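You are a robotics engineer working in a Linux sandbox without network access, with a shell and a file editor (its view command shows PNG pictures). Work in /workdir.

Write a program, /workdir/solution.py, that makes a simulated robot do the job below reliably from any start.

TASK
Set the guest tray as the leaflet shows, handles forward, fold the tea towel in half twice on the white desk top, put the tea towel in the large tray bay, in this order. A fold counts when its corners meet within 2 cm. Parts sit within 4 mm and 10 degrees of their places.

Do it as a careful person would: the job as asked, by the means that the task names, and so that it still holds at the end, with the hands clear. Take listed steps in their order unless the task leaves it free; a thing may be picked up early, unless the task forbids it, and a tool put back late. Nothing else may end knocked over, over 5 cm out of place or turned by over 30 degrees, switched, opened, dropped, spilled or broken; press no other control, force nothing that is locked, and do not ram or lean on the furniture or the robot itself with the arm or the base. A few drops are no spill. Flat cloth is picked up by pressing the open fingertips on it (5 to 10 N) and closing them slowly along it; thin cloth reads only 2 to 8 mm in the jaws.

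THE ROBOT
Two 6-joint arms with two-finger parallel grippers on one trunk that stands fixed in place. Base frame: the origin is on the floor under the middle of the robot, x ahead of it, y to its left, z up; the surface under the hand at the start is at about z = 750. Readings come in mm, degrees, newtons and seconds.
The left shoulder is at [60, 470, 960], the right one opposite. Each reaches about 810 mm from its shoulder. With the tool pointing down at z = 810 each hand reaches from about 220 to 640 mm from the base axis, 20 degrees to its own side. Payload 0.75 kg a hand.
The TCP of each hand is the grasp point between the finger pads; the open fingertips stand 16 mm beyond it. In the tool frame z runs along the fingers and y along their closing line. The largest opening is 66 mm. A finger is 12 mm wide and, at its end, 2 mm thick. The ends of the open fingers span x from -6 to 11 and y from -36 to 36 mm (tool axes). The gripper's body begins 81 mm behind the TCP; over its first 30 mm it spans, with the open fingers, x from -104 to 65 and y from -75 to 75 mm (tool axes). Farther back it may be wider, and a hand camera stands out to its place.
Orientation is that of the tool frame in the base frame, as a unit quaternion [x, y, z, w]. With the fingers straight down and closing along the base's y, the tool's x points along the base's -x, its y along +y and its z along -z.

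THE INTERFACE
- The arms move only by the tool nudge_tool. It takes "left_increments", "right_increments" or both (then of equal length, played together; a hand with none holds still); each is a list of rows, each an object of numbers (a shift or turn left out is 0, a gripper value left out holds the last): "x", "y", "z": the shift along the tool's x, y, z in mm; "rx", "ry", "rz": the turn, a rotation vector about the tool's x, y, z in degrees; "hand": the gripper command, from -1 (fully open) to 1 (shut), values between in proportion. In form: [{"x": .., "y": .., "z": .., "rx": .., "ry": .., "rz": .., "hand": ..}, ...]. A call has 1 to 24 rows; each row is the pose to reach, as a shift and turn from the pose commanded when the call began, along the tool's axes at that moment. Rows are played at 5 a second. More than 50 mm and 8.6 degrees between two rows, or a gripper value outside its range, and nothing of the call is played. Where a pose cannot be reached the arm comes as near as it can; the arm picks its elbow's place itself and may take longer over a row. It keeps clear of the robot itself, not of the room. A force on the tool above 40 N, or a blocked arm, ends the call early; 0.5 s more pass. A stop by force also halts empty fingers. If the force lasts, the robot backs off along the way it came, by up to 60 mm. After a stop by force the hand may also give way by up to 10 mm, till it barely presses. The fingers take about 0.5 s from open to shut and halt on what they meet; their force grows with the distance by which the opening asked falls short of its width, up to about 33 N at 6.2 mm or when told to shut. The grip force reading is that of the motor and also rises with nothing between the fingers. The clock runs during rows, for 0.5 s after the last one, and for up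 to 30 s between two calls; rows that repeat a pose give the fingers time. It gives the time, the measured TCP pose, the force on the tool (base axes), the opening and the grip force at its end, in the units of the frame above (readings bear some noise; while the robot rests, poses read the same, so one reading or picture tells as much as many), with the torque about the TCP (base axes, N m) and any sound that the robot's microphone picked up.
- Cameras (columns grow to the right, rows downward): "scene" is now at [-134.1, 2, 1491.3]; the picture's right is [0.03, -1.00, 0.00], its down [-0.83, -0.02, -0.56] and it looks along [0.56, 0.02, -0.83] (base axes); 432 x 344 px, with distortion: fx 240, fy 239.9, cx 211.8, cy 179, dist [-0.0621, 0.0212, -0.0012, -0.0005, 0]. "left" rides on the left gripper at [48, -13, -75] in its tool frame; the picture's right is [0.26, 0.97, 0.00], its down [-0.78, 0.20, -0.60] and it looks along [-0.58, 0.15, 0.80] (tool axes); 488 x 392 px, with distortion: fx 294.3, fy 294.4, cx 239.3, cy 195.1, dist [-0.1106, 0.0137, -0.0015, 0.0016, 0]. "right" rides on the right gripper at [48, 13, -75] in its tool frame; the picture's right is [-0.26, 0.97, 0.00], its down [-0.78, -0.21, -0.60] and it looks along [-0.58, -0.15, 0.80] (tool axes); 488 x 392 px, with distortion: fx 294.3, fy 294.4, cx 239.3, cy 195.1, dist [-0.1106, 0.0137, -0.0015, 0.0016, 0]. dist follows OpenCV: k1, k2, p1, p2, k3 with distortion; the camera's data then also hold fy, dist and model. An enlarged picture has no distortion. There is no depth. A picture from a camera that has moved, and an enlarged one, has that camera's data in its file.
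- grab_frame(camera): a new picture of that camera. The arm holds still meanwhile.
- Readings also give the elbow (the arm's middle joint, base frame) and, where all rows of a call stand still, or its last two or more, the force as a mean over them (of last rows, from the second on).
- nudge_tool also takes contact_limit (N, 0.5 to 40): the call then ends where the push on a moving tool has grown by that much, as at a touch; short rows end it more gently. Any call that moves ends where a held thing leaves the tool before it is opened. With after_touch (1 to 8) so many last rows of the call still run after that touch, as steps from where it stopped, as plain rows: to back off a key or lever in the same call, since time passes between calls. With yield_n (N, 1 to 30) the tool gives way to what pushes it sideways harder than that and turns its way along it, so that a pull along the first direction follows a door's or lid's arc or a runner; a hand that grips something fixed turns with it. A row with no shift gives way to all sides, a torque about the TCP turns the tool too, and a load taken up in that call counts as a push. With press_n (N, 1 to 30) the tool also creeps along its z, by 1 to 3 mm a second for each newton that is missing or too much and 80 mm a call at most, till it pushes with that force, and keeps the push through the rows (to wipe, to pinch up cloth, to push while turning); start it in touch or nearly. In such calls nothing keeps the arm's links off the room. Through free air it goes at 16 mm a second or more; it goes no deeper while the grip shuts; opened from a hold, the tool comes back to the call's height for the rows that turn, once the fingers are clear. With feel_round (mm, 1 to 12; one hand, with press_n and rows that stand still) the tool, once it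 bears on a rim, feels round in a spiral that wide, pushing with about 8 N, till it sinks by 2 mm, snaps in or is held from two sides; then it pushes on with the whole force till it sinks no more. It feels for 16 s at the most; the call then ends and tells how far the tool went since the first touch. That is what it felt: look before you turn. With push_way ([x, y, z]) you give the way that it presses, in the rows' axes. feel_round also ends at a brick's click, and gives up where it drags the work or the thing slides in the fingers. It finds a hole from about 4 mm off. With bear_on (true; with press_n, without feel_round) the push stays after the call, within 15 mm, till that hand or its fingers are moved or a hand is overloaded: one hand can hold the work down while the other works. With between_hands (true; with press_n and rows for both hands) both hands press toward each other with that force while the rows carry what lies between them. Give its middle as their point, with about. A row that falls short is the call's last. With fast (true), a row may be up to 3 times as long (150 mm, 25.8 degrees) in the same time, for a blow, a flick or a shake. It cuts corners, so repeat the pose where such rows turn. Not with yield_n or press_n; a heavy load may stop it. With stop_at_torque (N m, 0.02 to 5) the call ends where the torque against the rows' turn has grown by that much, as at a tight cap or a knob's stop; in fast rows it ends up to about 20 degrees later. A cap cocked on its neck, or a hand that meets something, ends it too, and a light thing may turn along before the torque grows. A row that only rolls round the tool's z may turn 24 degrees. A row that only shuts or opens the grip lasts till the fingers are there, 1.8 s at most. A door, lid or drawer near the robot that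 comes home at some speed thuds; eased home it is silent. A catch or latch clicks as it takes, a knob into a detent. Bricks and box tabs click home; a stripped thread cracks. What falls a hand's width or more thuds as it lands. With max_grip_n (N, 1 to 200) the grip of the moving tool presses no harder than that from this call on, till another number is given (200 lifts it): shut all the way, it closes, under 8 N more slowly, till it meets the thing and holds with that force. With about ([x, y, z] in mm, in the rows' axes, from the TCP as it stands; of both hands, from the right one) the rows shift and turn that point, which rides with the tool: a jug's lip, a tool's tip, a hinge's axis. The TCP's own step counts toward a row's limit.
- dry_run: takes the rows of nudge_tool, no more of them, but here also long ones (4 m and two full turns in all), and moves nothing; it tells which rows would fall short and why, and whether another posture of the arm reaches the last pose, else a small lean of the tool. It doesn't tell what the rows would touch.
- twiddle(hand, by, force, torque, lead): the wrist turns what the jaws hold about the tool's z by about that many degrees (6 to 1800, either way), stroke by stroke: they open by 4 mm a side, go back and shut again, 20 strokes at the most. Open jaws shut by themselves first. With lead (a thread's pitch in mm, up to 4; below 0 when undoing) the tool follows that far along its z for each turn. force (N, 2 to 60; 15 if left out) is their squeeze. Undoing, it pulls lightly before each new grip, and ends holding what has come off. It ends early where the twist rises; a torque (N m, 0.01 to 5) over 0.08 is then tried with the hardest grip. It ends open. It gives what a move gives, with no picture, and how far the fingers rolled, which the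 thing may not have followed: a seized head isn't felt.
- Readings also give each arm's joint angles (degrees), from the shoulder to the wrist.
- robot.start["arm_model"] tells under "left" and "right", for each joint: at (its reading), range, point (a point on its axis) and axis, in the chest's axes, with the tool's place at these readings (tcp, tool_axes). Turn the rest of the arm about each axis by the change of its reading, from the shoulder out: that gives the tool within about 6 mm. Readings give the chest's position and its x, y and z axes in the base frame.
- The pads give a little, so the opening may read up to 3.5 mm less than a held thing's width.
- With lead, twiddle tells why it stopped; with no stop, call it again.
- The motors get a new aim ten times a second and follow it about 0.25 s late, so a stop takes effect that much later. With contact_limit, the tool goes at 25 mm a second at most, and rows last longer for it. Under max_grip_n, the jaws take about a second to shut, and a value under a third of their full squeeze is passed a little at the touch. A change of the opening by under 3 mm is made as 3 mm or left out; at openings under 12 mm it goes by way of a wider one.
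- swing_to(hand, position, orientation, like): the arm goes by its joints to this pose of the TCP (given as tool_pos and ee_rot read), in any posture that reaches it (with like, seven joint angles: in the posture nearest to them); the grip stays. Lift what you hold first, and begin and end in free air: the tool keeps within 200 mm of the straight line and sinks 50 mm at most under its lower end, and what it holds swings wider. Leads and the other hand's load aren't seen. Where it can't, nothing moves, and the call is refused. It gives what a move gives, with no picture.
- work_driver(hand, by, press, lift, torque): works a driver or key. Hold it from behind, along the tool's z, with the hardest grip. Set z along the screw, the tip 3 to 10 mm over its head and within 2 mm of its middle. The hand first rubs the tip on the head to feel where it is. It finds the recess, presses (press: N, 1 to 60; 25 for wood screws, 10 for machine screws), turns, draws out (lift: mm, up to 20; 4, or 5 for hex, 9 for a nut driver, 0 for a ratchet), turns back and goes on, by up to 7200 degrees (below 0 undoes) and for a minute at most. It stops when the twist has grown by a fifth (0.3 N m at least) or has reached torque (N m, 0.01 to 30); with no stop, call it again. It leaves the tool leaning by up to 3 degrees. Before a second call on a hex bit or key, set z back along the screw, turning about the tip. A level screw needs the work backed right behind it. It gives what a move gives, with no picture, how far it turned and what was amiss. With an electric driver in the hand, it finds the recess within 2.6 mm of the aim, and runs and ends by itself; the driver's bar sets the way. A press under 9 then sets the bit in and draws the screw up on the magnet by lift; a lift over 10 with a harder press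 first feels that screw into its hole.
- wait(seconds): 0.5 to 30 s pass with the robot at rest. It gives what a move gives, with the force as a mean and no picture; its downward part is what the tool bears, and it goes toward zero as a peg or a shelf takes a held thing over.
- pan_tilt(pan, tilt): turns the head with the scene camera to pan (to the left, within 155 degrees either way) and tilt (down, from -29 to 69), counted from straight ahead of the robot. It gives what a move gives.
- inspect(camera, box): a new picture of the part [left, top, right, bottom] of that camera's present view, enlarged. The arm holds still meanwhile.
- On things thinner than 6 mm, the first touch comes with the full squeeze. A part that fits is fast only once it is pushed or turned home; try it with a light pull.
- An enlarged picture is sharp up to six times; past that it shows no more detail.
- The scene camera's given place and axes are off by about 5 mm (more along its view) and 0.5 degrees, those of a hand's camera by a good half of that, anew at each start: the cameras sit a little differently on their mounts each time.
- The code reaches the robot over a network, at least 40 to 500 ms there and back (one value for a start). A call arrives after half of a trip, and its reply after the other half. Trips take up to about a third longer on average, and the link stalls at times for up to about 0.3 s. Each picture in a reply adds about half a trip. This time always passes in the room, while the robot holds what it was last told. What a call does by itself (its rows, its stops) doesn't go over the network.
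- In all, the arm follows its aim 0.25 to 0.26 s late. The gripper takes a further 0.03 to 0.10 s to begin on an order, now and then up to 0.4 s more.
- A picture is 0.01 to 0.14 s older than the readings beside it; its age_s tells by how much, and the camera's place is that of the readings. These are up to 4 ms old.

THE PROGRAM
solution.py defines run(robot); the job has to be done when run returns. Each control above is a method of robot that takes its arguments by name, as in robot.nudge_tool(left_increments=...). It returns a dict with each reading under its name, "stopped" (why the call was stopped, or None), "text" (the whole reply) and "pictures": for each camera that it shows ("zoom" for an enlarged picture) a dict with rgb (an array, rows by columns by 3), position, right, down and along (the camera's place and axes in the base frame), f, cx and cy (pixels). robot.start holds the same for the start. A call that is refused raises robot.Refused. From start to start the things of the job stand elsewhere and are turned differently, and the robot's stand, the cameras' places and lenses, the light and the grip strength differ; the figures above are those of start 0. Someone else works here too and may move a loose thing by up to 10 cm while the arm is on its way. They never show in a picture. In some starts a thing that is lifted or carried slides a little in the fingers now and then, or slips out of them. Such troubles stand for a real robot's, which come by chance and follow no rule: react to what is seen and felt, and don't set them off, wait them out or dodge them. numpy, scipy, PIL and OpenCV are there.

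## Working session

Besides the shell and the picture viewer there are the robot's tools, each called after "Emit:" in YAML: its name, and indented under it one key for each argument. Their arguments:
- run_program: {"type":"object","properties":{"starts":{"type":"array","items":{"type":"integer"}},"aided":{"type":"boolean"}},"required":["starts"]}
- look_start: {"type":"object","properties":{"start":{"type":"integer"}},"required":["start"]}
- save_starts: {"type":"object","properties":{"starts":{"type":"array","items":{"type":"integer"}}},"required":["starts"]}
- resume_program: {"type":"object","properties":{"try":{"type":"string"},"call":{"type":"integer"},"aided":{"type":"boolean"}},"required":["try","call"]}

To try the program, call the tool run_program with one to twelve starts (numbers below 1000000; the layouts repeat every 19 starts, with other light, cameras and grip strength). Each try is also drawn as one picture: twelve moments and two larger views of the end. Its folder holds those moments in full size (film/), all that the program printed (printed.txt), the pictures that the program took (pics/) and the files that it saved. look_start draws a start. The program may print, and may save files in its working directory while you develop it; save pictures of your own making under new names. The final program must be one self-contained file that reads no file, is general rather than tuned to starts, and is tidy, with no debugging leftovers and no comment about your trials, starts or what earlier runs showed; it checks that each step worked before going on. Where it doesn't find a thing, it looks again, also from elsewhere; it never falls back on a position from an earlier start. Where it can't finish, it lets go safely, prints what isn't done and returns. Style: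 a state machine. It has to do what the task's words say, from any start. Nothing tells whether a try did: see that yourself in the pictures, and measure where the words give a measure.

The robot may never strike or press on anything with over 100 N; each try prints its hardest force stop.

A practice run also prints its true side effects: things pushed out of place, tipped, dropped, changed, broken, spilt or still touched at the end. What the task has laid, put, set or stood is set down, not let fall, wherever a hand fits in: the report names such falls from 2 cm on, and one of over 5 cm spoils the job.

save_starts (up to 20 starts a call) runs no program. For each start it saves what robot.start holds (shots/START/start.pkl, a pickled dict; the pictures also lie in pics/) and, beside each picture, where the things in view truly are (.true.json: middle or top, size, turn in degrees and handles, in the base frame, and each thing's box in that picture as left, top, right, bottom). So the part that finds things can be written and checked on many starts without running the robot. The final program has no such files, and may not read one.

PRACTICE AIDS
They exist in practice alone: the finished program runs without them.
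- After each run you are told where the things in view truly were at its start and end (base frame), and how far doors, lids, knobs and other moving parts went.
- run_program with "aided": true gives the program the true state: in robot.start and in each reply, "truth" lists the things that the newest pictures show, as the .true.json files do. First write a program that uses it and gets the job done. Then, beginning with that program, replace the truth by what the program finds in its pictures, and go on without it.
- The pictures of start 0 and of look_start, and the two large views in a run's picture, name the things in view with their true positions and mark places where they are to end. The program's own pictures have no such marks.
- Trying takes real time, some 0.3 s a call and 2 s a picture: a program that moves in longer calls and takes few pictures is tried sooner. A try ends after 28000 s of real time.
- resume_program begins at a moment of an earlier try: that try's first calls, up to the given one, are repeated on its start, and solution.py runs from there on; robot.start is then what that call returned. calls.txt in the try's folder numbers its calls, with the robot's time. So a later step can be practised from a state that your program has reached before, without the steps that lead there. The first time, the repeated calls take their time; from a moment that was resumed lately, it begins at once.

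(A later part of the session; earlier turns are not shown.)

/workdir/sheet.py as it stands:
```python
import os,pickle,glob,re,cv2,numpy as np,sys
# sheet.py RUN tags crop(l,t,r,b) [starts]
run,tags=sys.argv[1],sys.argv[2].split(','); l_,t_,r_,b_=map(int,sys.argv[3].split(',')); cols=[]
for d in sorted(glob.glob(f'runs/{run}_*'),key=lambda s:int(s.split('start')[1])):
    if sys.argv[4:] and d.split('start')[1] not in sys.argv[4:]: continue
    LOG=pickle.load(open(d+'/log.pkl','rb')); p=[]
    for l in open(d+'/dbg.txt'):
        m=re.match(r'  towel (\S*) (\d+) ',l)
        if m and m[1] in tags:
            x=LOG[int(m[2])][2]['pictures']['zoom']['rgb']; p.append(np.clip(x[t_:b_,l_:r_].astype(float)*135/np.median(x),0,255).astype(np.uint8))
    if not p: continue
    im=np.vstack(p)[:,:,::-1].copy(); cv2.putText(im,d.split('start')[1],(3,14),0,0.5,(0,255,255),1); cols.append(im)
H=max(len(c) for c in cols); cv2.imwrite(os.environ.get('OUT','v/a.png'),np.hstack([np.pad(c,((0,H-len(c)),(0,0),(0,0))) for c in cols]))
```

```bash
cd /workdir && python3 cmp3.py 022; python3 plan.py 022 MID,FLAP,FLAP#1 203 207 208 222 226 227 241 245 246 260 264 265;  OUT=v/b.png python3 sheet.py 022 SECOND 90,50,230,220
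```

```text
203 0 0 170 -12 130 -5 / 44 2 18 1 33 | o2.2 N(145,-199,-1)F(-161,-196,2)d7/12 o1.8 N(137,-198,-1)F(1,1,8)d1/2 o2.0 N(8,-9,7)F(-5,6,7)d5/2 o2.2 SEC 10(178,36,21) 23(-11,11,6) 30(218,36,-1) max 220
207 0 0 150 -12 130 -5 / 44 -2 18 1 33 | o2.2 N(148,-204,-1)F(-163,-203,2)d5/9 o1.5 N(147,-205,-1)F(2,-3,6)d0/3 o1.8 N(10,-9,6)F(1,-3,6)d5/5 o3.4 SEC 10(-1,-11,-10) 23(-1,-1,4) 30(0,-1,-13) max 14
208 0 0 150 -5 150 -12 / 40 0 18 1 45 | o2.0 N(154,-197,-1)F(-178,-188,2)d14/17 o1.7 N(147,-202,-1)F(5,9,5)d10/5 o1.7 N(5,-1,7)F(-3,20,4)d1/1 o3.0 SEC 10(27,2,4) 23(-3,24,4) 30(59,-6,-20) max 62
222 0 1 170 -12 130 -5 / 44 2 18 2 40 | o1.9 N(142,-209,-1)F(-172,-191,2)d6/9 o1.5 N(134,-212,-1)F(4,-10,3)d4/14 o1.9 N(15,-8,7)F(3,-10,3)d5/4 o2.6 SEC 10(-8,-11,-14) 23(3,-9,1) 30(-4,4,-17) max 19
226 0 1 150 -12 130 -5 / 40 2 18 2 40 | o2.7 N(178,-203,-1)F(-164,-199,2)d14/11 o2.0 N(176,-208,-1)F(6,-8,1)d7/11 o2.0 N(12,-12,5)F(-1,3,5)d6/1 o7.4 SEC 10(-5,-11,-7) 23(0,3,1) 30(-3,-7,-10) max 13
227 0 1 150 -5 150 -12 / 48 2 18 2 45 | o1.9 N(150,-196,-1)F(-166,-196,2)d10/13 o1.9 N(145,-197,-1)F(-2,4,5)d1/3 o2.3 N(12,-8,10)F(-5,5,5)d5/0 o3.0 SEC 10(21,-4,5) 23(-4,7,2) 30(50,-9,-20) max 54
241 1 0 170 -12 130 -5 / 40 0 18 1 45 | o2.0 N(148,-197,-1)F(-173,-191,2)d6/7 o1.6 N(144,-199,-1)F(3,-8,6)d1/2 o1.9 N(10,-14,9)F(-10,7,3)d5/1 o6.0 SEC 10(1,-16,-15) 23(-7,11,3) 30(17,-14,-18) max 28
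245 1 0 150 -12 130 -5 / 44 2 18 1 33 | o2.3 N(149,-188,-1)F(-169,-194,2)d7/13 o1.7 N(144,-192,-1)F(-1,-2,4)d4/5 o2.1 N(13,-11,9)F(-3,0,4)d8/6 o3.0 SEC 10(-3,-6,-13) 23(-3,0,2) 30(-6,-2,-13) max 14
246 1 0 150 -5 150 -12 / 44 -2 18 1 33 | o2.1 N(156,-153,-1)F(-171,-144,0)d6/7 o1.9 N(151,-159,-1)F(-19,-33,26)d8/6 o2.1 N(7,-67,3)F(-23,-53,6)d0/1 o2.7 SEC 10(7,-66,3) 23(-21,-49,1) 30(37,-15,-12) max 66
260 1 1 170 -12 130 -5 / 48 2 18 2 45 | o2.2 N(145,-203,-1)F(-161,-195,2)d2/8 o1.9 N(141,-206,-1)F(-4,-12,11)d1/9 o2.0 N(15,-9,7)F(-6,-10,11)d2/4 o4.1 SEC 10(1,-8,-13) 23(-2,-8,9) 30(8,2,-19) max 20
264 1 1 150 -12 130 -5 / 44 2 18 2 40 | o2.0 N(157,-155,-1)F(-174,-151,1)d8/13 o4.0 STOP o1.6 N(146,-168,-1)F(-2,29,0)d22/23 o2.0 N(0,6,6)F(-12,40,0)d1/0 o2.0 SEC 10(155,55,7) 23(-29,47,-6) 30(218,33,-4) max 220
265 1 1 150 -5 150 -12 / 40 2 18 2 40 | o2.3 N(155,-150,-1)F(-170,-125,0)d1/12 o1.7 N(149,-159,-1)F(-19,-23,34)d10/11 o2.3 N(22,1,6)F(-17,-51,11)d1/1 o4.0 SEC 10(-8,3,-9) 23(-19,-46,3) 30(24,22,-22) max 49
```

```bash
cd /workdir && ls && ls src runs && cat src/a_base.py
```

```text
an1.py
an10.py
an2.py
an3.py
an4.py
an5.py
an6.py
an7.py
an8.py
an9.py
cl.py
cl2.py
cl3.py
cl4.py
cl5.py
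cl6.py
cmp.py
cmp2.py
cmp3.py
dev0.py
dev1.py
e1.py
e10.py
e11.py
e12.py
e13.py
e14.py
e15.py
e2.py
e3.py
e4.py
e5.py
e6.py
e7.py
e8.py
e9.py
hand.py
kin.py
last.sh
mk.sh
mock.py
mont.py
names.py
off1.py
off2.py
off3.py
pics
plan.py
runs
sheet.py
shots
show.sh
solution.py
src
start0
tile.py
v
vis0.py
vis1.py
runs:
002_start0
003_start0
004_start13
005_start13
006_start0
006_start13
006_start6
007_start0
007_start1
007_start2
007_start3
007_start4
007_start5
007_start6
007_start7
007_start8
007_start9
008_start1
008_start2
008_start7
009_start13
009_start17
009_start2
009_start3
009_start4
010_start108
010_start127
010_start32
010_start51
010_start70
010_start89
011_start115
011_start134
011_start153
011_start172
011_start191
011_start20
011_start39
011_start58
011_start77
011_start96
012_start115
012_start134
012_start153
012_start172
012_start191
012_start20
012_start39
012_start58
012_start77
012_start96
013_start115
013_start134
013_start153
013_start20
013_start39
013_start58
013_start77
013_start96
014_start210
014_start229
014_start248
014_start267
014_start286
014_start305
014_start324
014_start343
014_start362
014_start381
014_start400
014_start419
015_start437
015_start439
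015_start440
015_start442
015_start444
015_start446
015_start448
015_start449
015_start451
015_start452
015_start453
015_start454
016_start457
016_start476
016_start495
016_start514
016_start533
016_start552
016_start571
016_start590
016_start609
016_start628
016_start647
016_start666
017_start203
017_start222
017_start241
017_start260
017_start279
017_start298
017_start317
017_start336
017_start355
017_start374
017_start393
017_start412
018_start431
018_start450
018_start469
018_start488
018_start507
018_start526
018_start545
018_start564
018_start583
018_start602
018_start621
018_start640
019_start203
019_start222
019_start241
019_start260
019_start279
019_start298
019_start317
019_start336
019_start355
019_start374
019_start393
019_start412
020_start203
020_start222
020_start241
020_start260
020_start279
020_start298
020_start317
020_start336
020_start355
020_start374
020_start393
020_start412
021_start203
021_start207
021_start208
021_start222
021_start226
021_start227
021_start241
021_start245
021_start246
021_start260
021_start264
021_start265
022_start203
022_start207
022_start208
022_start222
022_start226
022_start227
022_start241
022_start245
022_start246
022_start260
022_start264
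022_start265

src:
a_base.py
b_vision.py
c_cell.py
import cv2
import numpy as np

DESK = 750.0
UP = np.array([0.0, 0.0, 1.0])
SIDES = ("left", "right")


class Trouble(Exception):
    """A step did not work out as planned."""


# ---------------------------------------------------------------- geometry

def turn(vector):
    """Rotation matrix of a rotation vector in degrees."""
    return cv2.Rodrigues(np.radians(np.asarray(vector, float)))[0]


def turn_vector(rotation):
    """Rotation vector, in degrees, of a rotation matrix."""
    skew = np.array([rotation[2, 1] - rotation[1, 2], rotation[0, 2] - rotation[2, 0],
                     rotation[1, 0] - rotation[0, 1]]) / 2
    sine, cosine = np.linalg.norm(skew), (np.trace(rotation[:3, :3]) - 1) / 2
    if cosine < -0.9:
        return np.degrees(cv2.Rodrigues(np.ascontiguousarray(rotation[:3, :3]))[0].ravel())
    return np.degrees(skew * np.arctan2(sine, cosine) / max(sine, 1e-12))


def pose(position=(0, 0, 0), rotation=np.eye(3)):
    matrix = np.eye(4)
    matrix[:3, :3], matrix[:3, 3] = rotation, position
    return matrix


def small_pose(six):
    return pose(six[:3], turn(six[3:6]))


def inverse(matrix):
    return pose(-matrix[:3, 3] @ matrix[:3, :3], matrix[:3, :3].T)


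def apply(matrix, points):
    return np.asarray(points, float) @ matrix[:3, :3].T + matrix[:3, 3]


def raised(matrix, height):
    return pose(matrix[:3, 3] + height * UP, matrix[:3, :3])


def heading(degrees):
    """Level unit vector(s) of the given bearing(s)."""
    angle = np.radians(degrees)
    return np.stack([np.cos(angle), np.sin(angle), 0 * angle], -1)


def bearing(vector):
    return np.degrees(np.arctan2(vector[1], vector[0]))


def wrap(degrees):
    return (degrees + 180) % 360 - 180


def unit(vector):
    return vector / (np.linalg.norm(vector, axis=-1, keepdims=True) + 1e-12)


def tool_pose(point, yaw, lean, at=(0, 0, 0)):
    """Pose that has the tool's point `at` on `point`, the fingers leaning toward `yaw`."""
    rotation = turn([0, 0, yaw]) @ turn([0, 180 - lean, 0])
    return pose(point - rotation @ np.asarray(at, float), rotation)


# -------------------------------------------------------------------- arms

SHOULDER = {"left": np.array([60.0, 470.0, 960.0]), "right": np.array([60.0, -470.0, 960.0])}
UPPER_ARM, FOREARM, HAND = np.array([59.55, 0.0, 300.0]), 300.0, 199.5
WRIST_TO_TOOL = turn([0, 90, 0])
JOINT_LOW = np.array([-120, -95, 16, -120, 14, -168])
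JOINT_HIGH = np.array([120, 66, 170, 120, 120, 168])
LINK_WEIGHT = np.array([[0, 0, 0], [.8, .7, .9], [0, .7, .9], [0, 0, .9], [0, 0, .9], [0, 0, .9]]) * 9.81e-3


def chain(side, q):
    """Tool pose of the ideal arm and the torques that its weight puts on the joints."""
    frames = [turn([0, 0, q[0]])]
    for vector in ([0, q[1], 0], [0, q[2] - 90, 0], [q[3], 0, 0], [0, q[4], 0], [q[5], 0, 0]):
        frames.append(frames[-1] @ turn(vector))
    shoulder = SHOULDER[side]
    elbow = shoulder + frames[1] @ UPPER_ARM
    wrist = elbow + frames[2][:, 0] * FOREARM
    axes = np.array([frame[:, k] for frame, k in zip(frames, (2, 1, 1, 0, 1, 0))])
    pivots = np.array([shoulder, shoulder, elbow, wrist, wrist, wrist])
    masses = np.array([.3 * shoulder + .7 * elbow, (elbow + wrist) / 2, wrist + 100 * axes[5]])
    lever = LINK_WEIGHT @ masses - LINK_WEIGHT.sum(1)[:, None] * pivots
    torque = lever[:, 0] * axes[:, 1] - lever[:, 1] * axes[:, 0]
    return pose(wrist + HAND * axes[5], frames[5] @ WRIST_TO_TOOL), torque


def joints_for(side, tool):
    """Joint angles of the ideal arm for a tool pose, or None beyond its reach."""
    wrist = tool[:3, 3] - HAND * tool[:3, 2] - SHOULDER[side]
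    span, upper = np.linalg.norm(wrist), np.linalg.norm(UPPER_ARM)
    if not 30 < span < upper + FOREARM:
        return None
    at_shoulder = np.degrees(np.arccos((upper ** 2 + span ** 2 - FOREARM ** 2) / (2 * upper * span)))
    at_elbow = np.degrees(np.arccos((upper ** 2 + FOREARM ** 2 - span ** 2) / (2 * upper * FOREARM)))
    slant = np.degrees(np.arccos(wrist[2] / span)) - at_shoulder
    q1 = slant - np.degrees(np.arctan2(UPPER_ARM[0], UPPER_ARM[2]))
    pitch = slant + 90 - at_elbow
    m = (turn([0, 0, bearing(wrist)]) @ turn([0, pitch, 0])).T @ tool[:3, :3] @ WRIST_TO_TOOL.T
    wrist_angles = np.arctan2(m[1, 0], -m[2, 0]), np.arccos(np.clip(m[0, 0], -1, 1)), np.arctan2(m[0, 1], m[0, 2])
    return np.r_[bearing(wrist), q1, pitch - q1 + 90, np.degrees(wrist_angles)]


def true_pose(side, q, errors):
    """Where the tool really is, given the arm's errors: joint zeros, flex, and seat of the base."""
    bent = q + errors[:6] + np.r_[0, errors[6:10], 0] * chain(side, q)[1]
    return base_error(side, errors) @ chain(side, bent)[0]


def base_error(side, errors):
    return pose(SHOULDER[side]) @ small_pose(errors[10:16]) @ pose(-SHOULDER[side])


def sag_and_slack(torque):
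    """How far each soft joint sags under load, and how far friction holds it back."""
    sag = np.array([0, .1, 0, 0, .08, 0]) + np.array([0, .15, .125, 0, .5, 0]) * torque
    slack = np.array([.3, .12, 0, .12, .12, .35]) + np.array([0, .08, .13, 0, 0, 0]) * abs(torque)
    return sag, slack


class Arm:
    """Moves one arm to true poses, making up for its errors, sag and friction."""

    def __init__(self, robot, side, errors):
        self.robot, self.side, self.errors = robot, side, errors
        self.last_way = np.zeros(6)
        self.read(robot.start)

    def read(self, reply):
        x, y, z, w = unit(np.array(reply[self.side + "_ee_rot"], float))
        angle = np.degrees(2 * np.arctan2(np.linalg.norm([x, y, z]), w))
        self.q = joints_for(self.side, pose(reply[self.side + "_tool_pos"], turn(unit(np.array([x, y, z])) * angle)))
        self.opening = reply[self.side + "_opening"]
        self.force = np.array(reply[self.side + "_wrist_force"])

    def tool(self, q=None):
        return true_pose(self.side, self.q if q is None else q, self.errors())

    def solve(self, tool, rough=False):
        """Joint readings at which the tool really has this pose, or None."""
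        errors = self.errors()
        q = joints_for(self.side, inverse(base_error(self.side, errors)) @ tool)
        if q is None:
            return None
        q = q - errors[:6]
        if not rough:
            q = q - np.r_[0, errors[6:10], 0] * chain(self.side, q)[1]
        q[5] = wrap(q[5])
        return q

    def margin(self, tool):
        """Degrees that the tightest joint has to spare at this pose."""
        q = self.solve(tool, rough=True)
        return -90.0 if q is None else min((q - JOINT_LOW).min(), (JOINT_HIGH - q).min())

    def command(self, q):
        sag, slack = sag_and_slack(chain(self.side, q)[1])
        return chain(self.side, q - sag + slack * self.last_way)[0]

    def send(self, rows, **options):
        reply = self.robot.nudge_tool(**{self.side + "_increments": rows}, **options)
        self.read(reply)
        if reply["stopped"]:
            self.last_way = np.zeros(6)
        return reply["stopped"]

    def play(self, path, **options):
        """Go through a list of joint readings; returns why it stopped short, if it did."""
        calls = -(-len(path) // 24)
        for part in np.array_split(np.array(path), calls):
            last = self.q
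            origin, rows = inverse(self.command(last)), []
            for q in part:
                self.last_way = np.where(abs(q - last) > 0.02, np.sign(q - last), self.last_way)
                step, last = origin @ self.command(q), q
                values = np.r_[step[:3, 3], turn_vector(step)]
                rows.append(dict(zip(("x", "y", "z", "rx", "ry", "rz"), values.tolist())))
            stopped = self.send(rows, **options)
            if stopped:
                return stopped
            if abs(self.q - last).max() > 12:
                return "the hand fell short of its aim"
        return None

    def paced(self, joints_at, speed):
        """Cut a path (a function on 0..1) into rows that start and end gently."""
        marks = np.linspace(0, 1, 61)
        tools = [chain(self.side, joints_at(mark))[0] for mark in marks]
        steps = [inverse(a) @ b for a, b in zip(tools, tools[1:])]
        effort = np.cumsum([0] + [max(np.linalg.norm(step[:3, 3]) / speed,
                                      np.linalg.norm(turn_vector(step)) / 6.0, 1e-6) for step in steps])
        shares = np.cumsum(np.r_[.5, np.ones(int(effort[-1])), .5]) if effort[-1] > .5 else np.ones(1)
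        return [joints_at(mark) for mark in np.interp(shares / shares[-1] * effort[-1], effort, marks)]

    def swing(self, route, speed=27.0):
        """Go by way of these joint readings, all joints turning evenly between them."""
        route = np.array(route)
        marks = np.cumsum(np.r_[0, abs(np.diff(route, axis=0)).max(1) + 1e-6])
        stopped = self.play(self.paced(
            lambda t: np.array([np.interp(t * marks[-1], marks, angles) for angles in route.T]), speed))
        if stopped:
            raise Trouble(f"the {self.side} arm was stopped: {stopped}")

    def follow(self, tool_at, speed=20.0, **options):
        """Lead the tool from where it is along a path of true poses (a function on 0..1)."""
        def joints_at(t):
            q = self.solve(tool_at(t))
            if q is None:
                raise Trouble(f"the path is beyond the reach of the {self.side} arm")
            return q
        lag = self.q - joints_at(0)
        return self.play(self.paced(lambda t: joints_at(t) + (1 - t) ** 2 * lag, speed), **options)

    def line(self, goal, speed=20.0, **options):
        start = self.tool()
        swivel = turn_vector(start[:3, :3].T @ goal[:3, :3])
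        return self.follow(lambda t: pose(start[:3, 3] + t * (goal - start)[:3, 3], start[:3, :3] @ turn(t * swivel)),
                           speed, **options)

    def settle(self, point, at=(0, 0, 0), within=0.8, tries=3):
        """Bring the tool's point `at` onto `point` with the three big joints; returns what is left."""
        for _ in range(tries):
            here = apply(self.tool(), at)
            if np.linalg.norm((point - here) * [1, 1, .5]) < within:
                break
            slopes = np.array([apply(self.tool(self.q + .1 * step), at) - here for step in np.eye(6)[:3]]) / .1
            change = np.linalg.solve(slopes.T, point - here)
            change[abs(change) * np.linalg.norm(slopes, axis=1) < within / 2] = 0
            self.play([self.q + np.r_[change, 0, 0, 0]] * 2)
        return point - apply(self.tool(), at)

    def jaws(self, *openings, **options):
        """Set the jaws to these openings (mm), a row each, with the arm standing still."""
        return self.send([{"hand": float(np.clip(1 - opening / 33, -1, 1))} for opening in openings], **options)
```

```bash
cd /workdir && cat src/b_vision.py
```

```text
# ---------------------------------------------------------------- pictures

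class Picture:
    """An image with its lens; `camera` is the best known pose of the camera that took it."""

    def __init__(self, name, data, arm=None):
        self.name = name
        self.rgb = cv2.GaussianBlur(data["rgb"].astype(np.float32), (0, 0), 0.7)
        self.light = cv2.GaussianBlur(self.rgb.mean(2), (0, 0), 4) + 15
        self.clear = np.ones(self.light.shape, np.float32)
        u, _, v = np.linalg.svd(np.array([data["right"], data["down"], data["along"]], float).T)
        self.given = self.camera = pose(data["position"], u @ v)
        self.focal = np.array([data["f"], data.get("fy", data["f"])])
        self.centre = np.array([data["cx"], data["cy"]])
        self.distortion = np.array(data.get("dist", np.zeros(5)), float)
        if arm:
            self.q, self.opening = arm.q, arm.opening
            self.given = inverse(chain(name, arm.q)[0]) @ self.given

    def project(self, points):
        """Pixels of points that are given in the camera's frame."""
        depth = np.maximum(points[..., 2], 1.0)
        x, y = points[..., 0] / depth, points[..., 1] / depth
        r = np.minimum(x * x + y * y, 2.5)
        k1, k2, p1, p2, k3 = self.distortion
        gain = 1 + r * (k1 + r * (k2 + r * k3))
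        bent = x * gain + 2 * p1 * x * y + p2 * (r + 2 * x * x), y * gain + p1 * (r + 2 * y * y) + 2 * p2 * x * y
        return np.stack(bent, -1) * self.focal + self.centre

    def pixels(self, points):
        return self.project(apply(inverse(self.camera), points))

    def shows(self, pixels):
        return sample(self.clear, pixels) > 0.99

    def plan(self, z, low, high, step):
        """The picture laid on the level z: grid points, their colours, and which of them it shows."""
        x, y = np.meshgrid(*(np.arange(a, b, step) for a, b in zip(low[:2], high[:2])), indexing="ij")
        points = np.stack([x, y, np.full_like(x, z, float)], -1)
        pixels = self.pixels(points)
        return points, sample(self.rgb, pixels), self.shows(pixels)


def sample(image, pixels):
    flat = pixels.reshape(-1, 2).astype(np.float32)
    padded = np.vstack([flat, np.zeros((1024 - len(flat) % 1024, 2), np.float32)]).reshape(-1, 1024, 2)
    values = cv2.remap(image, padded, None, cv2.INTER_LINEAR, borderMode=cv2.BORDER_CONSTANT)
    return values.reshape(-1, *image.shape[2:])[:len(flat)].reshape(pixels.shape[:-1] + image.shape[2:])


def tint(rgb, colour):
    """How strongly pixels have one of the four colours: about 0 for none, 1 for fully."""
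    r, g, b = np.moveaxis(rgb, -1, 0)
    excess = {"red": r - np.maximum(g, b) - abs(g - b), "yellow": np.minimum(r, g) - b - abs(r - g),
              "green": g - np.maximum(r, b), "blue": b - np.maximum(r, g)}[colour]
    return np.clip(excess / (r + g + b + 20) / 0.16 - 0.25, 0, 1)


# ------------------------------------------------------------------ things

COLOURS = ("red", "yellow", "green", "blue")
HUES = {"red": (1, -.5, -.5), "yellow": (.5, .5, -1), "green": (-.6, 1, -.4), "blue": (-.7, -.3, 1),
        "grey": (1 / 3, 1 / 3, 1 / 3), "any": (0, 0, 0), "ridge": (0, 0, 0)}
SIZES = {"ring": (8.4, 31.1, 31.1), "holder": (40.0, 24.0, 29.7), "cup": (60.0, 21.4, 29.0)}  # height, radii
# Circles that show as edges: radius, height, how the wall must face the camera, contrast, its sign.
CIRCLES = {
    "ring": [(31.1, 8.4, (-1, -.03), "own", -1), (31.1, 0, (.05, 1), "own", -1),
             (26.6, 0, (-1, -.05), "own", 1), (26.6, 6.6, (.05, .7), "own", 1)],
    "holder": [(29.7, 40, (-2, -.02), "own", -1), (29.7, 40, (.15, 2), "grey", -1),
               (26.4, 40, (-2, 2), "grey", 1), (24.0, 0, (.1, 2), "own", -1)],
    "cup": [(28.8, 60, (-2, 2), "ridge", 1),
            (24.8, 26.6, (.2, 2), "green", 1), (23.8, 19.2, (.2, 2), "green", -1)],
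}
HANDLE = np.array([(34, 35.5), (38, 35.5), (42, 35), (46, 32.5), (47.7, 28), (47.2, 23), (45, 19), (41, 17)])
# A finger's corners in the tool frame, y counted from its inner face; and pairs of them that bound it in view.
FINGER = np.array([(7.18, 0, 16), (-1.77, -.06, 15.86), (-14.23, 3.32, -20), (7.88, 2.46, 16.19),
                   (14.44, 14.99, -15), (-28, 7, -60), (22, 33, -60), (22, 0, -60)], float)
FINGER_EDGES = ((0, 1), (1, 2), (3, 4))


class Thing:
    """A ring, holder or cup; `slots` are its foot's place and its tilt in the filter."""

    def __init__(self, kind, colour, slots):
        self.kind, self.colour, self.slots = kind, colour, slots
        self.height, self.foot_radius, self.top_radius = SIZES[kind]
        self.found = False
        self.handle_votes = np.zeros(180)

    def __str__(self):
        return f"{self.colour} {self.kind}"

    def handle(self):
        """Bearing of the handle, by the votes of the pictures so far."""
        votes = np.convolve(np.tile(self.handle_votes, 3), np.ones(3), "same")[180:360]
        near = np.argmax(votes) + np.arange(-6, 7)
        weights = np.maximum(votes[near % 180] - votes.max() / 3, 0) + 1e-9
        return wrap(2 * near @ weights / weights.sum())


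class Edges:
    """Points on a body's visible edges: where they should show, and where they are found."""

    def __init__(self, picture, body, view, points, along, outward, contrasts, signs):
        pixels = picture.project(apply(view, points))
        tangents = unit(picture.project(apply(view, points + .1 * along)) - pixels)
        normals = tangents[:, ::-1] * [1, -1]
        normals *= np.sign(((picture.project(apply(view, points + .1 * outward)) - pixels) * normals).sum(1))[:, None]
        keep = apply(view, points)[:, 2] > 20
        keep &= (pixels > 4).all(1) & (pixels < np.array(picture.light.shape[::-1]) - 5).all(1)
        if body:
            keep &= picture.shows(pixels)
        self.picture, self.body = picture, body
        self.points, self.pixels, self.normals = points[keep], pixels[keep], normals[keep]
        self.ridge = (np.array(contrasts) == "ridge")[keep]
        self.hues = (np.array([HUES[name] for name in contrasts]).reshape(-1, 3) * np.c_[signs])[keep]
        self.gap = np.where(self.ridge, max(1.6, picture.focal[0] / np.linalg.norm(view[:3, 3])), 1.0)[:, None]

    def response(self, pixels):
        """How well the picture has these edges at the given pixels (..., n, 2)."""
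        outside, middle, inside = (sample(self.picture.rgb, pixels + k * self.gap * self.normals) for k in (1, 0, -1))
        ridge = (2 * middle - outside - inside).mean(-1)
        strength = np.where(self.ridge, ridge, ((outside - inside) * self.hues).sum(-1))
        return strength / np.maximum(sample(self.picture.light, pixels), 15) * (outside.any(-1) & inside.any(-1))

    def scores(self, shifts):
        return np.tanh(self.response(self.pixels + shifts[:, None]) / .25).sum(1)

    def search(self, reach):
        """Find each edge within `reach` pixels across it."""
        offsets = np.arange(-reach, reach + .01, .5)
        found = self.response(self.pixels + offsets[:, None, None] * self.normals)
        peak = (found[1:-1] >= found[:-2]) & (found[1:-1] >= found[2:])
        best = np.argmax(found[1:-1] * peak * np.exp(-.5 * (offsets[1:-1, None] / reach) ** 2), 0)
        each = np.arange(len(best))
        before, top, after = (found[best + k, each] for k in range(3))
        self.offsets = offsets[best + 1] + np.clip(.25 * (before - after) / np.minimum(before - 2 * top + after, -1e-6), -1, 1)
        self.found = self.pixels + self.offsets[:, None] * self.normals
        self.weights = np.where(peak[best, each] & (top > .04), np.minimum(top / .15, 1), 0)

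    def support(self):
        return np.mean((self.weights > 0) & (abs(self.offsets) < 1.2))


def square_of_shifts(reach, step):
    line = np.arange(-reach, reach + .1, step)
    return np.stack(np.meshgrid(line, line), -1).reshape(-1, 2)


# ------------------------------------------------------------------- world

ARM_SPREAD = [3] * 6 + [.1] * 4 + [6] * 3 + [.7] * 3
MOUNT_SPREAD = [2.5, 2.5, 5, .3, .3, .3]
SCENE_SPREAD = [5, 5, 10, .5, .5, .5]
JITTER_SPREAD = [.3, .3, .3, .08, .08, .08]


class World:
    """One Kalman filter over the errors of arms and cameras and the places of all things."""

    def __init__(self):
        self.spread = np.zeros(0)
        self.jitter = self.claim(JITTER_SPREAD)
        self.mount = {"scene": self.claim(SCENE_SPREAD), **{side: self.claim(MOUNT_SPREAD) for side in SIDES}}
        self.arm = {side: self.claim(ARM_SPREAD) for side in SIDES}
        self.rings, self.holders, self.cups = (
            [Thing(kind, colour if kind != "cup" else "white", self.claim([30] * 5)) for colour in COLOURS]
            for kind in ("ring", "holder", "cup"))
        self.things = self.rings + self.holders + self.cups
        self.x, self.covariance = np.zeros(len(self.spread)), np.diag(self.spread ** 2)

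    def claim(self, spread):
        self.spread = np.r_[self.spread, spread]
        return np.arange(len(self.spread) - len(spread), len(self.spread))

    def reset(self, slots, value, spread):
        self.x[slots] = value
        self.covariance[slots] = self.covariance[:, slots] = 0
        self.covariance[slots, slots] = np.square(spread)

    def put(self, thing, foot, across, height, tilt=0.0, lean=(0, 0)):
        """Start a thing afresh at `foot`, doubting its place, height and tilt by so much."""
        self.reset(thing.slots, np.r_[foot, lean], [across, across, height, tilt + .02, tilt + .02])
        thing.found = True

    def loosen(self, thing, across):
        self.covariance[thing.slots[:2], thing.slots[:2]] += across ** 2

    def pose(self, thing, x=None):
        return small_pose(np.r_[(self.x if x is None else x)[thing.slots], 0])

    def foot(self, thing):
        return self.x[thing.slots[:3]].copy()

    def top(self, thing):
        return apply(self.pose(thing), thing.height * UP)

    def frames(self, picture, x):
        """Poses of the tool that bears the camera (if any) and of the camera."""
        mounted = picture.given @ small_pose(x[self.mount[picture.name]])
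        if picture.name == "scene":
            return None, mounted @ small_pose(x[self.jitter] / 8)
        tool = true_pose(picture.name, picture.q, x[self.arm[picture.name]]) @ small_pose(x[self.jitter])
        return tool, tool @ mounted

    def aim(self, picture):
        """Give a picture the present estimate of its camera, and blank out the fingers in it."""
        tool, picture.camera = self.frames(picture, self.x)
        if tool is not None:
            mask = np.zeros(picture.light.shape, np.uint8)
            for side in (1, -1):
                corners = (FINGER + [0, picture.opening / 2, 0]) * [1, side, 1]
                outline = np.vstack([corners + (corners[0] - corners) * t for t in (0, .3, .6)])
                cv2.fillConvexPoly(mask, cv2.convexHull(picture.pixels(apply(tool, outline)).astype(np.int32)), 1)
            picture.clear = 1 - cv2.dilate(mask, np.ones((11, 11), np.uint8)).astype(np.float32)

    def overlaps(self, points, eye, thing, behind=False):
        """Which points the thing hides from the eye (with `behind`, also those that it backs)."""
        levels = np.linspace(0, 1, 7)
        centres = apply(self.pose(thing), np.outer(levels * thing.height, UP))
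        share = (centres[:, 2] - points[..., 2:]) / (eye[2] - points[..., 2:])
        crossing = points[..., None, :2] + share[..., None] * (eye - points)[..., None, :2]
        radii = thing.foot_radius + (thing.top_radius - thing.foot_radius) * levels + 1.5
        return ((np.linalg.norm(crossing - centres[:, :2], axis=-1) < radii) & (behind | (share > 0))).any(-1)

    def hidden(self, points, eye, but):
        hidden = np.zeros(points.shape[:-1], bool)
        for other in self.holders + self.cups:
            if other.found and other is not but:
                hidden |= self.overlaps(points, eye, other)
        return hidden

    def edges(self, picture, thing, x, frames, count=48):
        """The edges of a thing (of the fingers, for None) as they should show with the estimate x."""
        tool, camera = frames
        parts = []
        if thing is None:
            view = inverse(camera) @ tool
            for side in (1, -1):
                corners = (FINGER + [0, picture.opening / 2, 0]) * [1, side, 1]
                for a, b in FINGER_EDGES:
                    parts += [(point, corners[b] - corners[a], point - corners[:5].mean(0), "grey", 1)
                              for point in np.linspace(corners[a], corners[b], 8)[1:-1]]
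        else:
            body = self.pose(thing, x)
            view, outward = inverse(camera) @ body, heading((np.arange(count) + .5) * 360 / count)
            walls = outward - UP * (thing.top_radius - thing.foot_radius) / thing.height * .8
            for radius, height, (least, most), contrast, sign in CIRCLES[thing.kind]:
                points = radius * outward + height * UP
                facing = (unit(inverse(view)[:3, 3] - points) * walls).sum(1)
                seen = (least < facing) & (facing < most) & ~self.hidden(apply(body, points), camera[:3, 3], thing)
                parts += [(point, (-out[1], out[0], 0), out, thing.colour if contrast == "own" else contrast, sign)
                          for point, out in zip(points[seen], outward[seen])]
        vectors = (np.array([part[k] for part in parts], float).reshape(-1, 3) for k in range(3))
        return Edges(picture, thing, view, *vectors, [part[3] for part in parts], [part[4] for part in parts])

    def misfit(self, picture, edges, x):
        tool, camera = self.frames(picture, x)
        view = inverse(camera)
        points = np.vstack([apply(view @ (self.pose(e.body, x) if e.body else tool), e.points) for e in edges])
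        return ((picture.project(points) - np.vstack([e.found for e in edges]))
                * np.vstack([e.normals for e in edges])).sum(1)

    def fit(self, picture, bodies, x, reaches):
        """Fit the estimate to the edges in a picture; gives it, its information, and the last edges."""
        prior = information = np.linalg.inv(self.covariance)
        for reach in reaches:
            frames = self.frames(picture, x)
            edges = [e for e in (self.edges(picture, body, x, frames) for body in bodies) if len(e.points) >= 12]
            if not edges:
                break
            for e in edges:
                e.search(reach)
            slots = np.concatenate([self.jitter, self.mount[picture.name], self.arm.get(picture.name, []),
                                    *(e.body.slots for e in edges if e.body)]).astype(int)
            misfit = self.misfit(picture, edges, x)
            slopes = np.zeros((len(misfit), len(x)))
            for slot in slots:
                slopes[:, slot] = (self.misfit(picture, edges, x + .01 * (np.arange(len(x)) == slot)) - misfit) / .01
            trust, step = np.concatenate([e.weights for e in edges]) ** 2, np.zeros(len(x))
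            for _ in range(4):
                weights = trust / (1 + ((misfit + slopes @ step) / (reach / 4)) ** 2)
                information = prior + slopes.T @ (slopes * weights[:, None])
                step = np.linalg.solve(information, prior @ (self.x - x) - slopes.T @ (weights * misfit))
            x = x + step
        return x, information, edges

    def swivel(self, picture, things, reach):
        """A first estimate for a picture whose camera may look `reach` pixels aside."""
        shifts, best = square_of_shifts(reach, 2), (-1, self.x)
        tool, camera = self.frames(picture, self.x)
        for roll in (-5, 0, 5) if reach > 20 else (0,):
            rolled = camera @ pose(rotation=turn([0, 0, roll]))
            scores = sum(self.edges(picture, thing, self.x, (tool, rolled), 20).scores(shifts) for thing in things)
            if scores.max() > best[0]:
                across, down = np.degrees(shifts[np.argmax(scores)] / picture.focal / 1.1)
                change = rolled @ pose(rotation=turn([down, -across, 0])) @ inverse(camera)
                local, x = inverse(tool) @ change @ tool, self.x.copy()
                x[self.jitter] = np.r_[local[:3, 3], turn_vector(local)]
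                best = scores.max(), x
        return best[1]

    def seat_camera(self, picture):
        """Find roughly how a hand's camera sits on its mount, from the fingers in its picture."""
        tool, camera = frames = self.frames(picture, self.x)
        edges = self.edges(picture, None, self.x, frames)
        shifts = np.mgrid[-9:9:.8, -9:9:.8, -16:16:1.2].reshape(3, -1).T
        pixels = picture.project(apply(inverse(camera) @ tool, edges.points) - shifts[:, None])
        self.x[self.mount[picture.name][:3]] += shifts[np.argmax(np.tanh(edges.response(pixels) / .25).sum(1))]

    def slide(self, picture, thing, reach):
        """Shift a thing on its level to where the picture shows it best; gives that fit, 0 to 1."""
        edges = self.edges(picture, thing, self.x, self.frames(picture, self.x), 32)
        if len(edges.points) < 10:
            return 0.0
        top = self.top(thing)
        slopes = picture.pixels(top + np.eye(3)[:2]) - picture.pixels(top)
        shifts = square_of_shifts(reach, max(reach / 24, 1 / abs(slopes).max()))
        scores = edges.scores(shifts @ slopes)
        self.x[thing.slots[:2]] += shifts[np.argmax(scores)]
        return scores.max() / len(edges.points)

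    def learn(self, picture, things=None, doubt=0):
        """Update the filter with a picture; gives the things that it confirms, and those that it misses."""
        things = [thing for thing in things or self.things if thing.found]
        self.reset(self.jitter, 0, JITTER_SPREAD)
        self.aim(picture)
        fingers = [] if picture.name == "scene" else [None]
        x = self.swivel(picture, things, doubt) if doubt else self.x
        x, _, edges = self.fit(picture, things + fingers, x, (9, 6, 4, 3, 2) if doubt else (6, 4, 2))
        missed = [e.body for e in edges if e.body and e.support() < 0.5]
        seen = [e.body for e in edges if e.body and e.body not in missed]
        if seen:
            self.x, information, _ = self.fit(picture, seen + fingers, x, (2,))
            self.covariance = np.linalg.inv(information)
            self.aim(picture)
        for thing in seen:
            if thing.kind == "holder":
                self.vote_on_handle(picture, thing)
        return seen, missed

    def vote_on_handle(self, picture, holder):
        loops = heading(np.arange(0, 360, 2))[:, None] * HANDLE[:, :1] + UP * HANDLE[:, 1:]
        points, eye = apply(self.pose(holder), loops), picture.camera[:3, 3]
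        pixels = picture.pixels(points)
        telling = picture.shows(pixels) & ~self.hidden(points, eye, holder) & ~self.overlaps(points, eye, holder, True)
        holder.handle_votes += ((tint(sample(picture.rgb, pixels), holder.colour) - .25) * telling).sum(1)

    def candidates(self, picture, thing, low, high, level, count):
        """Likely feet of things like this one within a box, by matching their top from above."""
        points, rgb, shown = picture.plan(level + thing.height, low, high, 1.5)
        radius = np.linalg.norm(square_of_shifts(39, 1.5), axis=1).reshape(53, 53)

        def band(inner, outer):
            inside = (inner <= radius) & (radius < outer)
            return inside / inside.sum()

        if thing.kind == "cup":
            feature = np.log(rgb.min(-1) + 20)
            feature = np.clip(feature - cv2.GaussianBlur(feature, (0, 0), 1.5), -.02, .06) * shown
            kernel = band(27.6, 29.6) - band(24, 26.5)
        elif thing.kind == "holder":
            feature, kernel = tint(rgb, thing.colour), band(0, 29) - band(31, 37)
        else:
            feature, kernel = tint(rgb, thing.colour), band(26.5, 31) - band(0, 22)
        match = cv2.filter2D(feature, -1, kernel, borderType=cv2.BORDER_CONSTANT)
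        peaks = (match >= cv2.dilate(match, np.ones((15, 15), np.uint8))) & (match > 0) & shown
        return (points[peaks] - thing.height * UP)[np.argsort(-match[peaks])[:count]]

    def spot(self, picture, thing, low, high, level, height_doubt):
        """Look for a thing within a box of a picture; says whether it is there."""
        self.aim(picture)
        others = [self.foot(other) for other in self.things
                  if other.found and other is not thing and (other.kind == "ring") == (thing.kind == "ring")]
        rated = [(0.0, None)]
        for foot in self.candidates(picture, thing, low, high, level, 10 if thing.kind == "cup" else 3):
            if all(np.linalg.norm((foot - other)[:2]) > 45 for other in others):
                self.put(thing, foot, 5, height_doubt)
                rated.append((self.slide(picture, thing, 6), self.foot(thing)))
        score, foot = max(rated, key=lambda pair: pair[0])
        self.last_score = score
        thing.found = False
        if score > 0.3:
            self.put(thing, foot, 20, height_doubt)
            thing.handle_votes[:] = 0
        return thing.found
```

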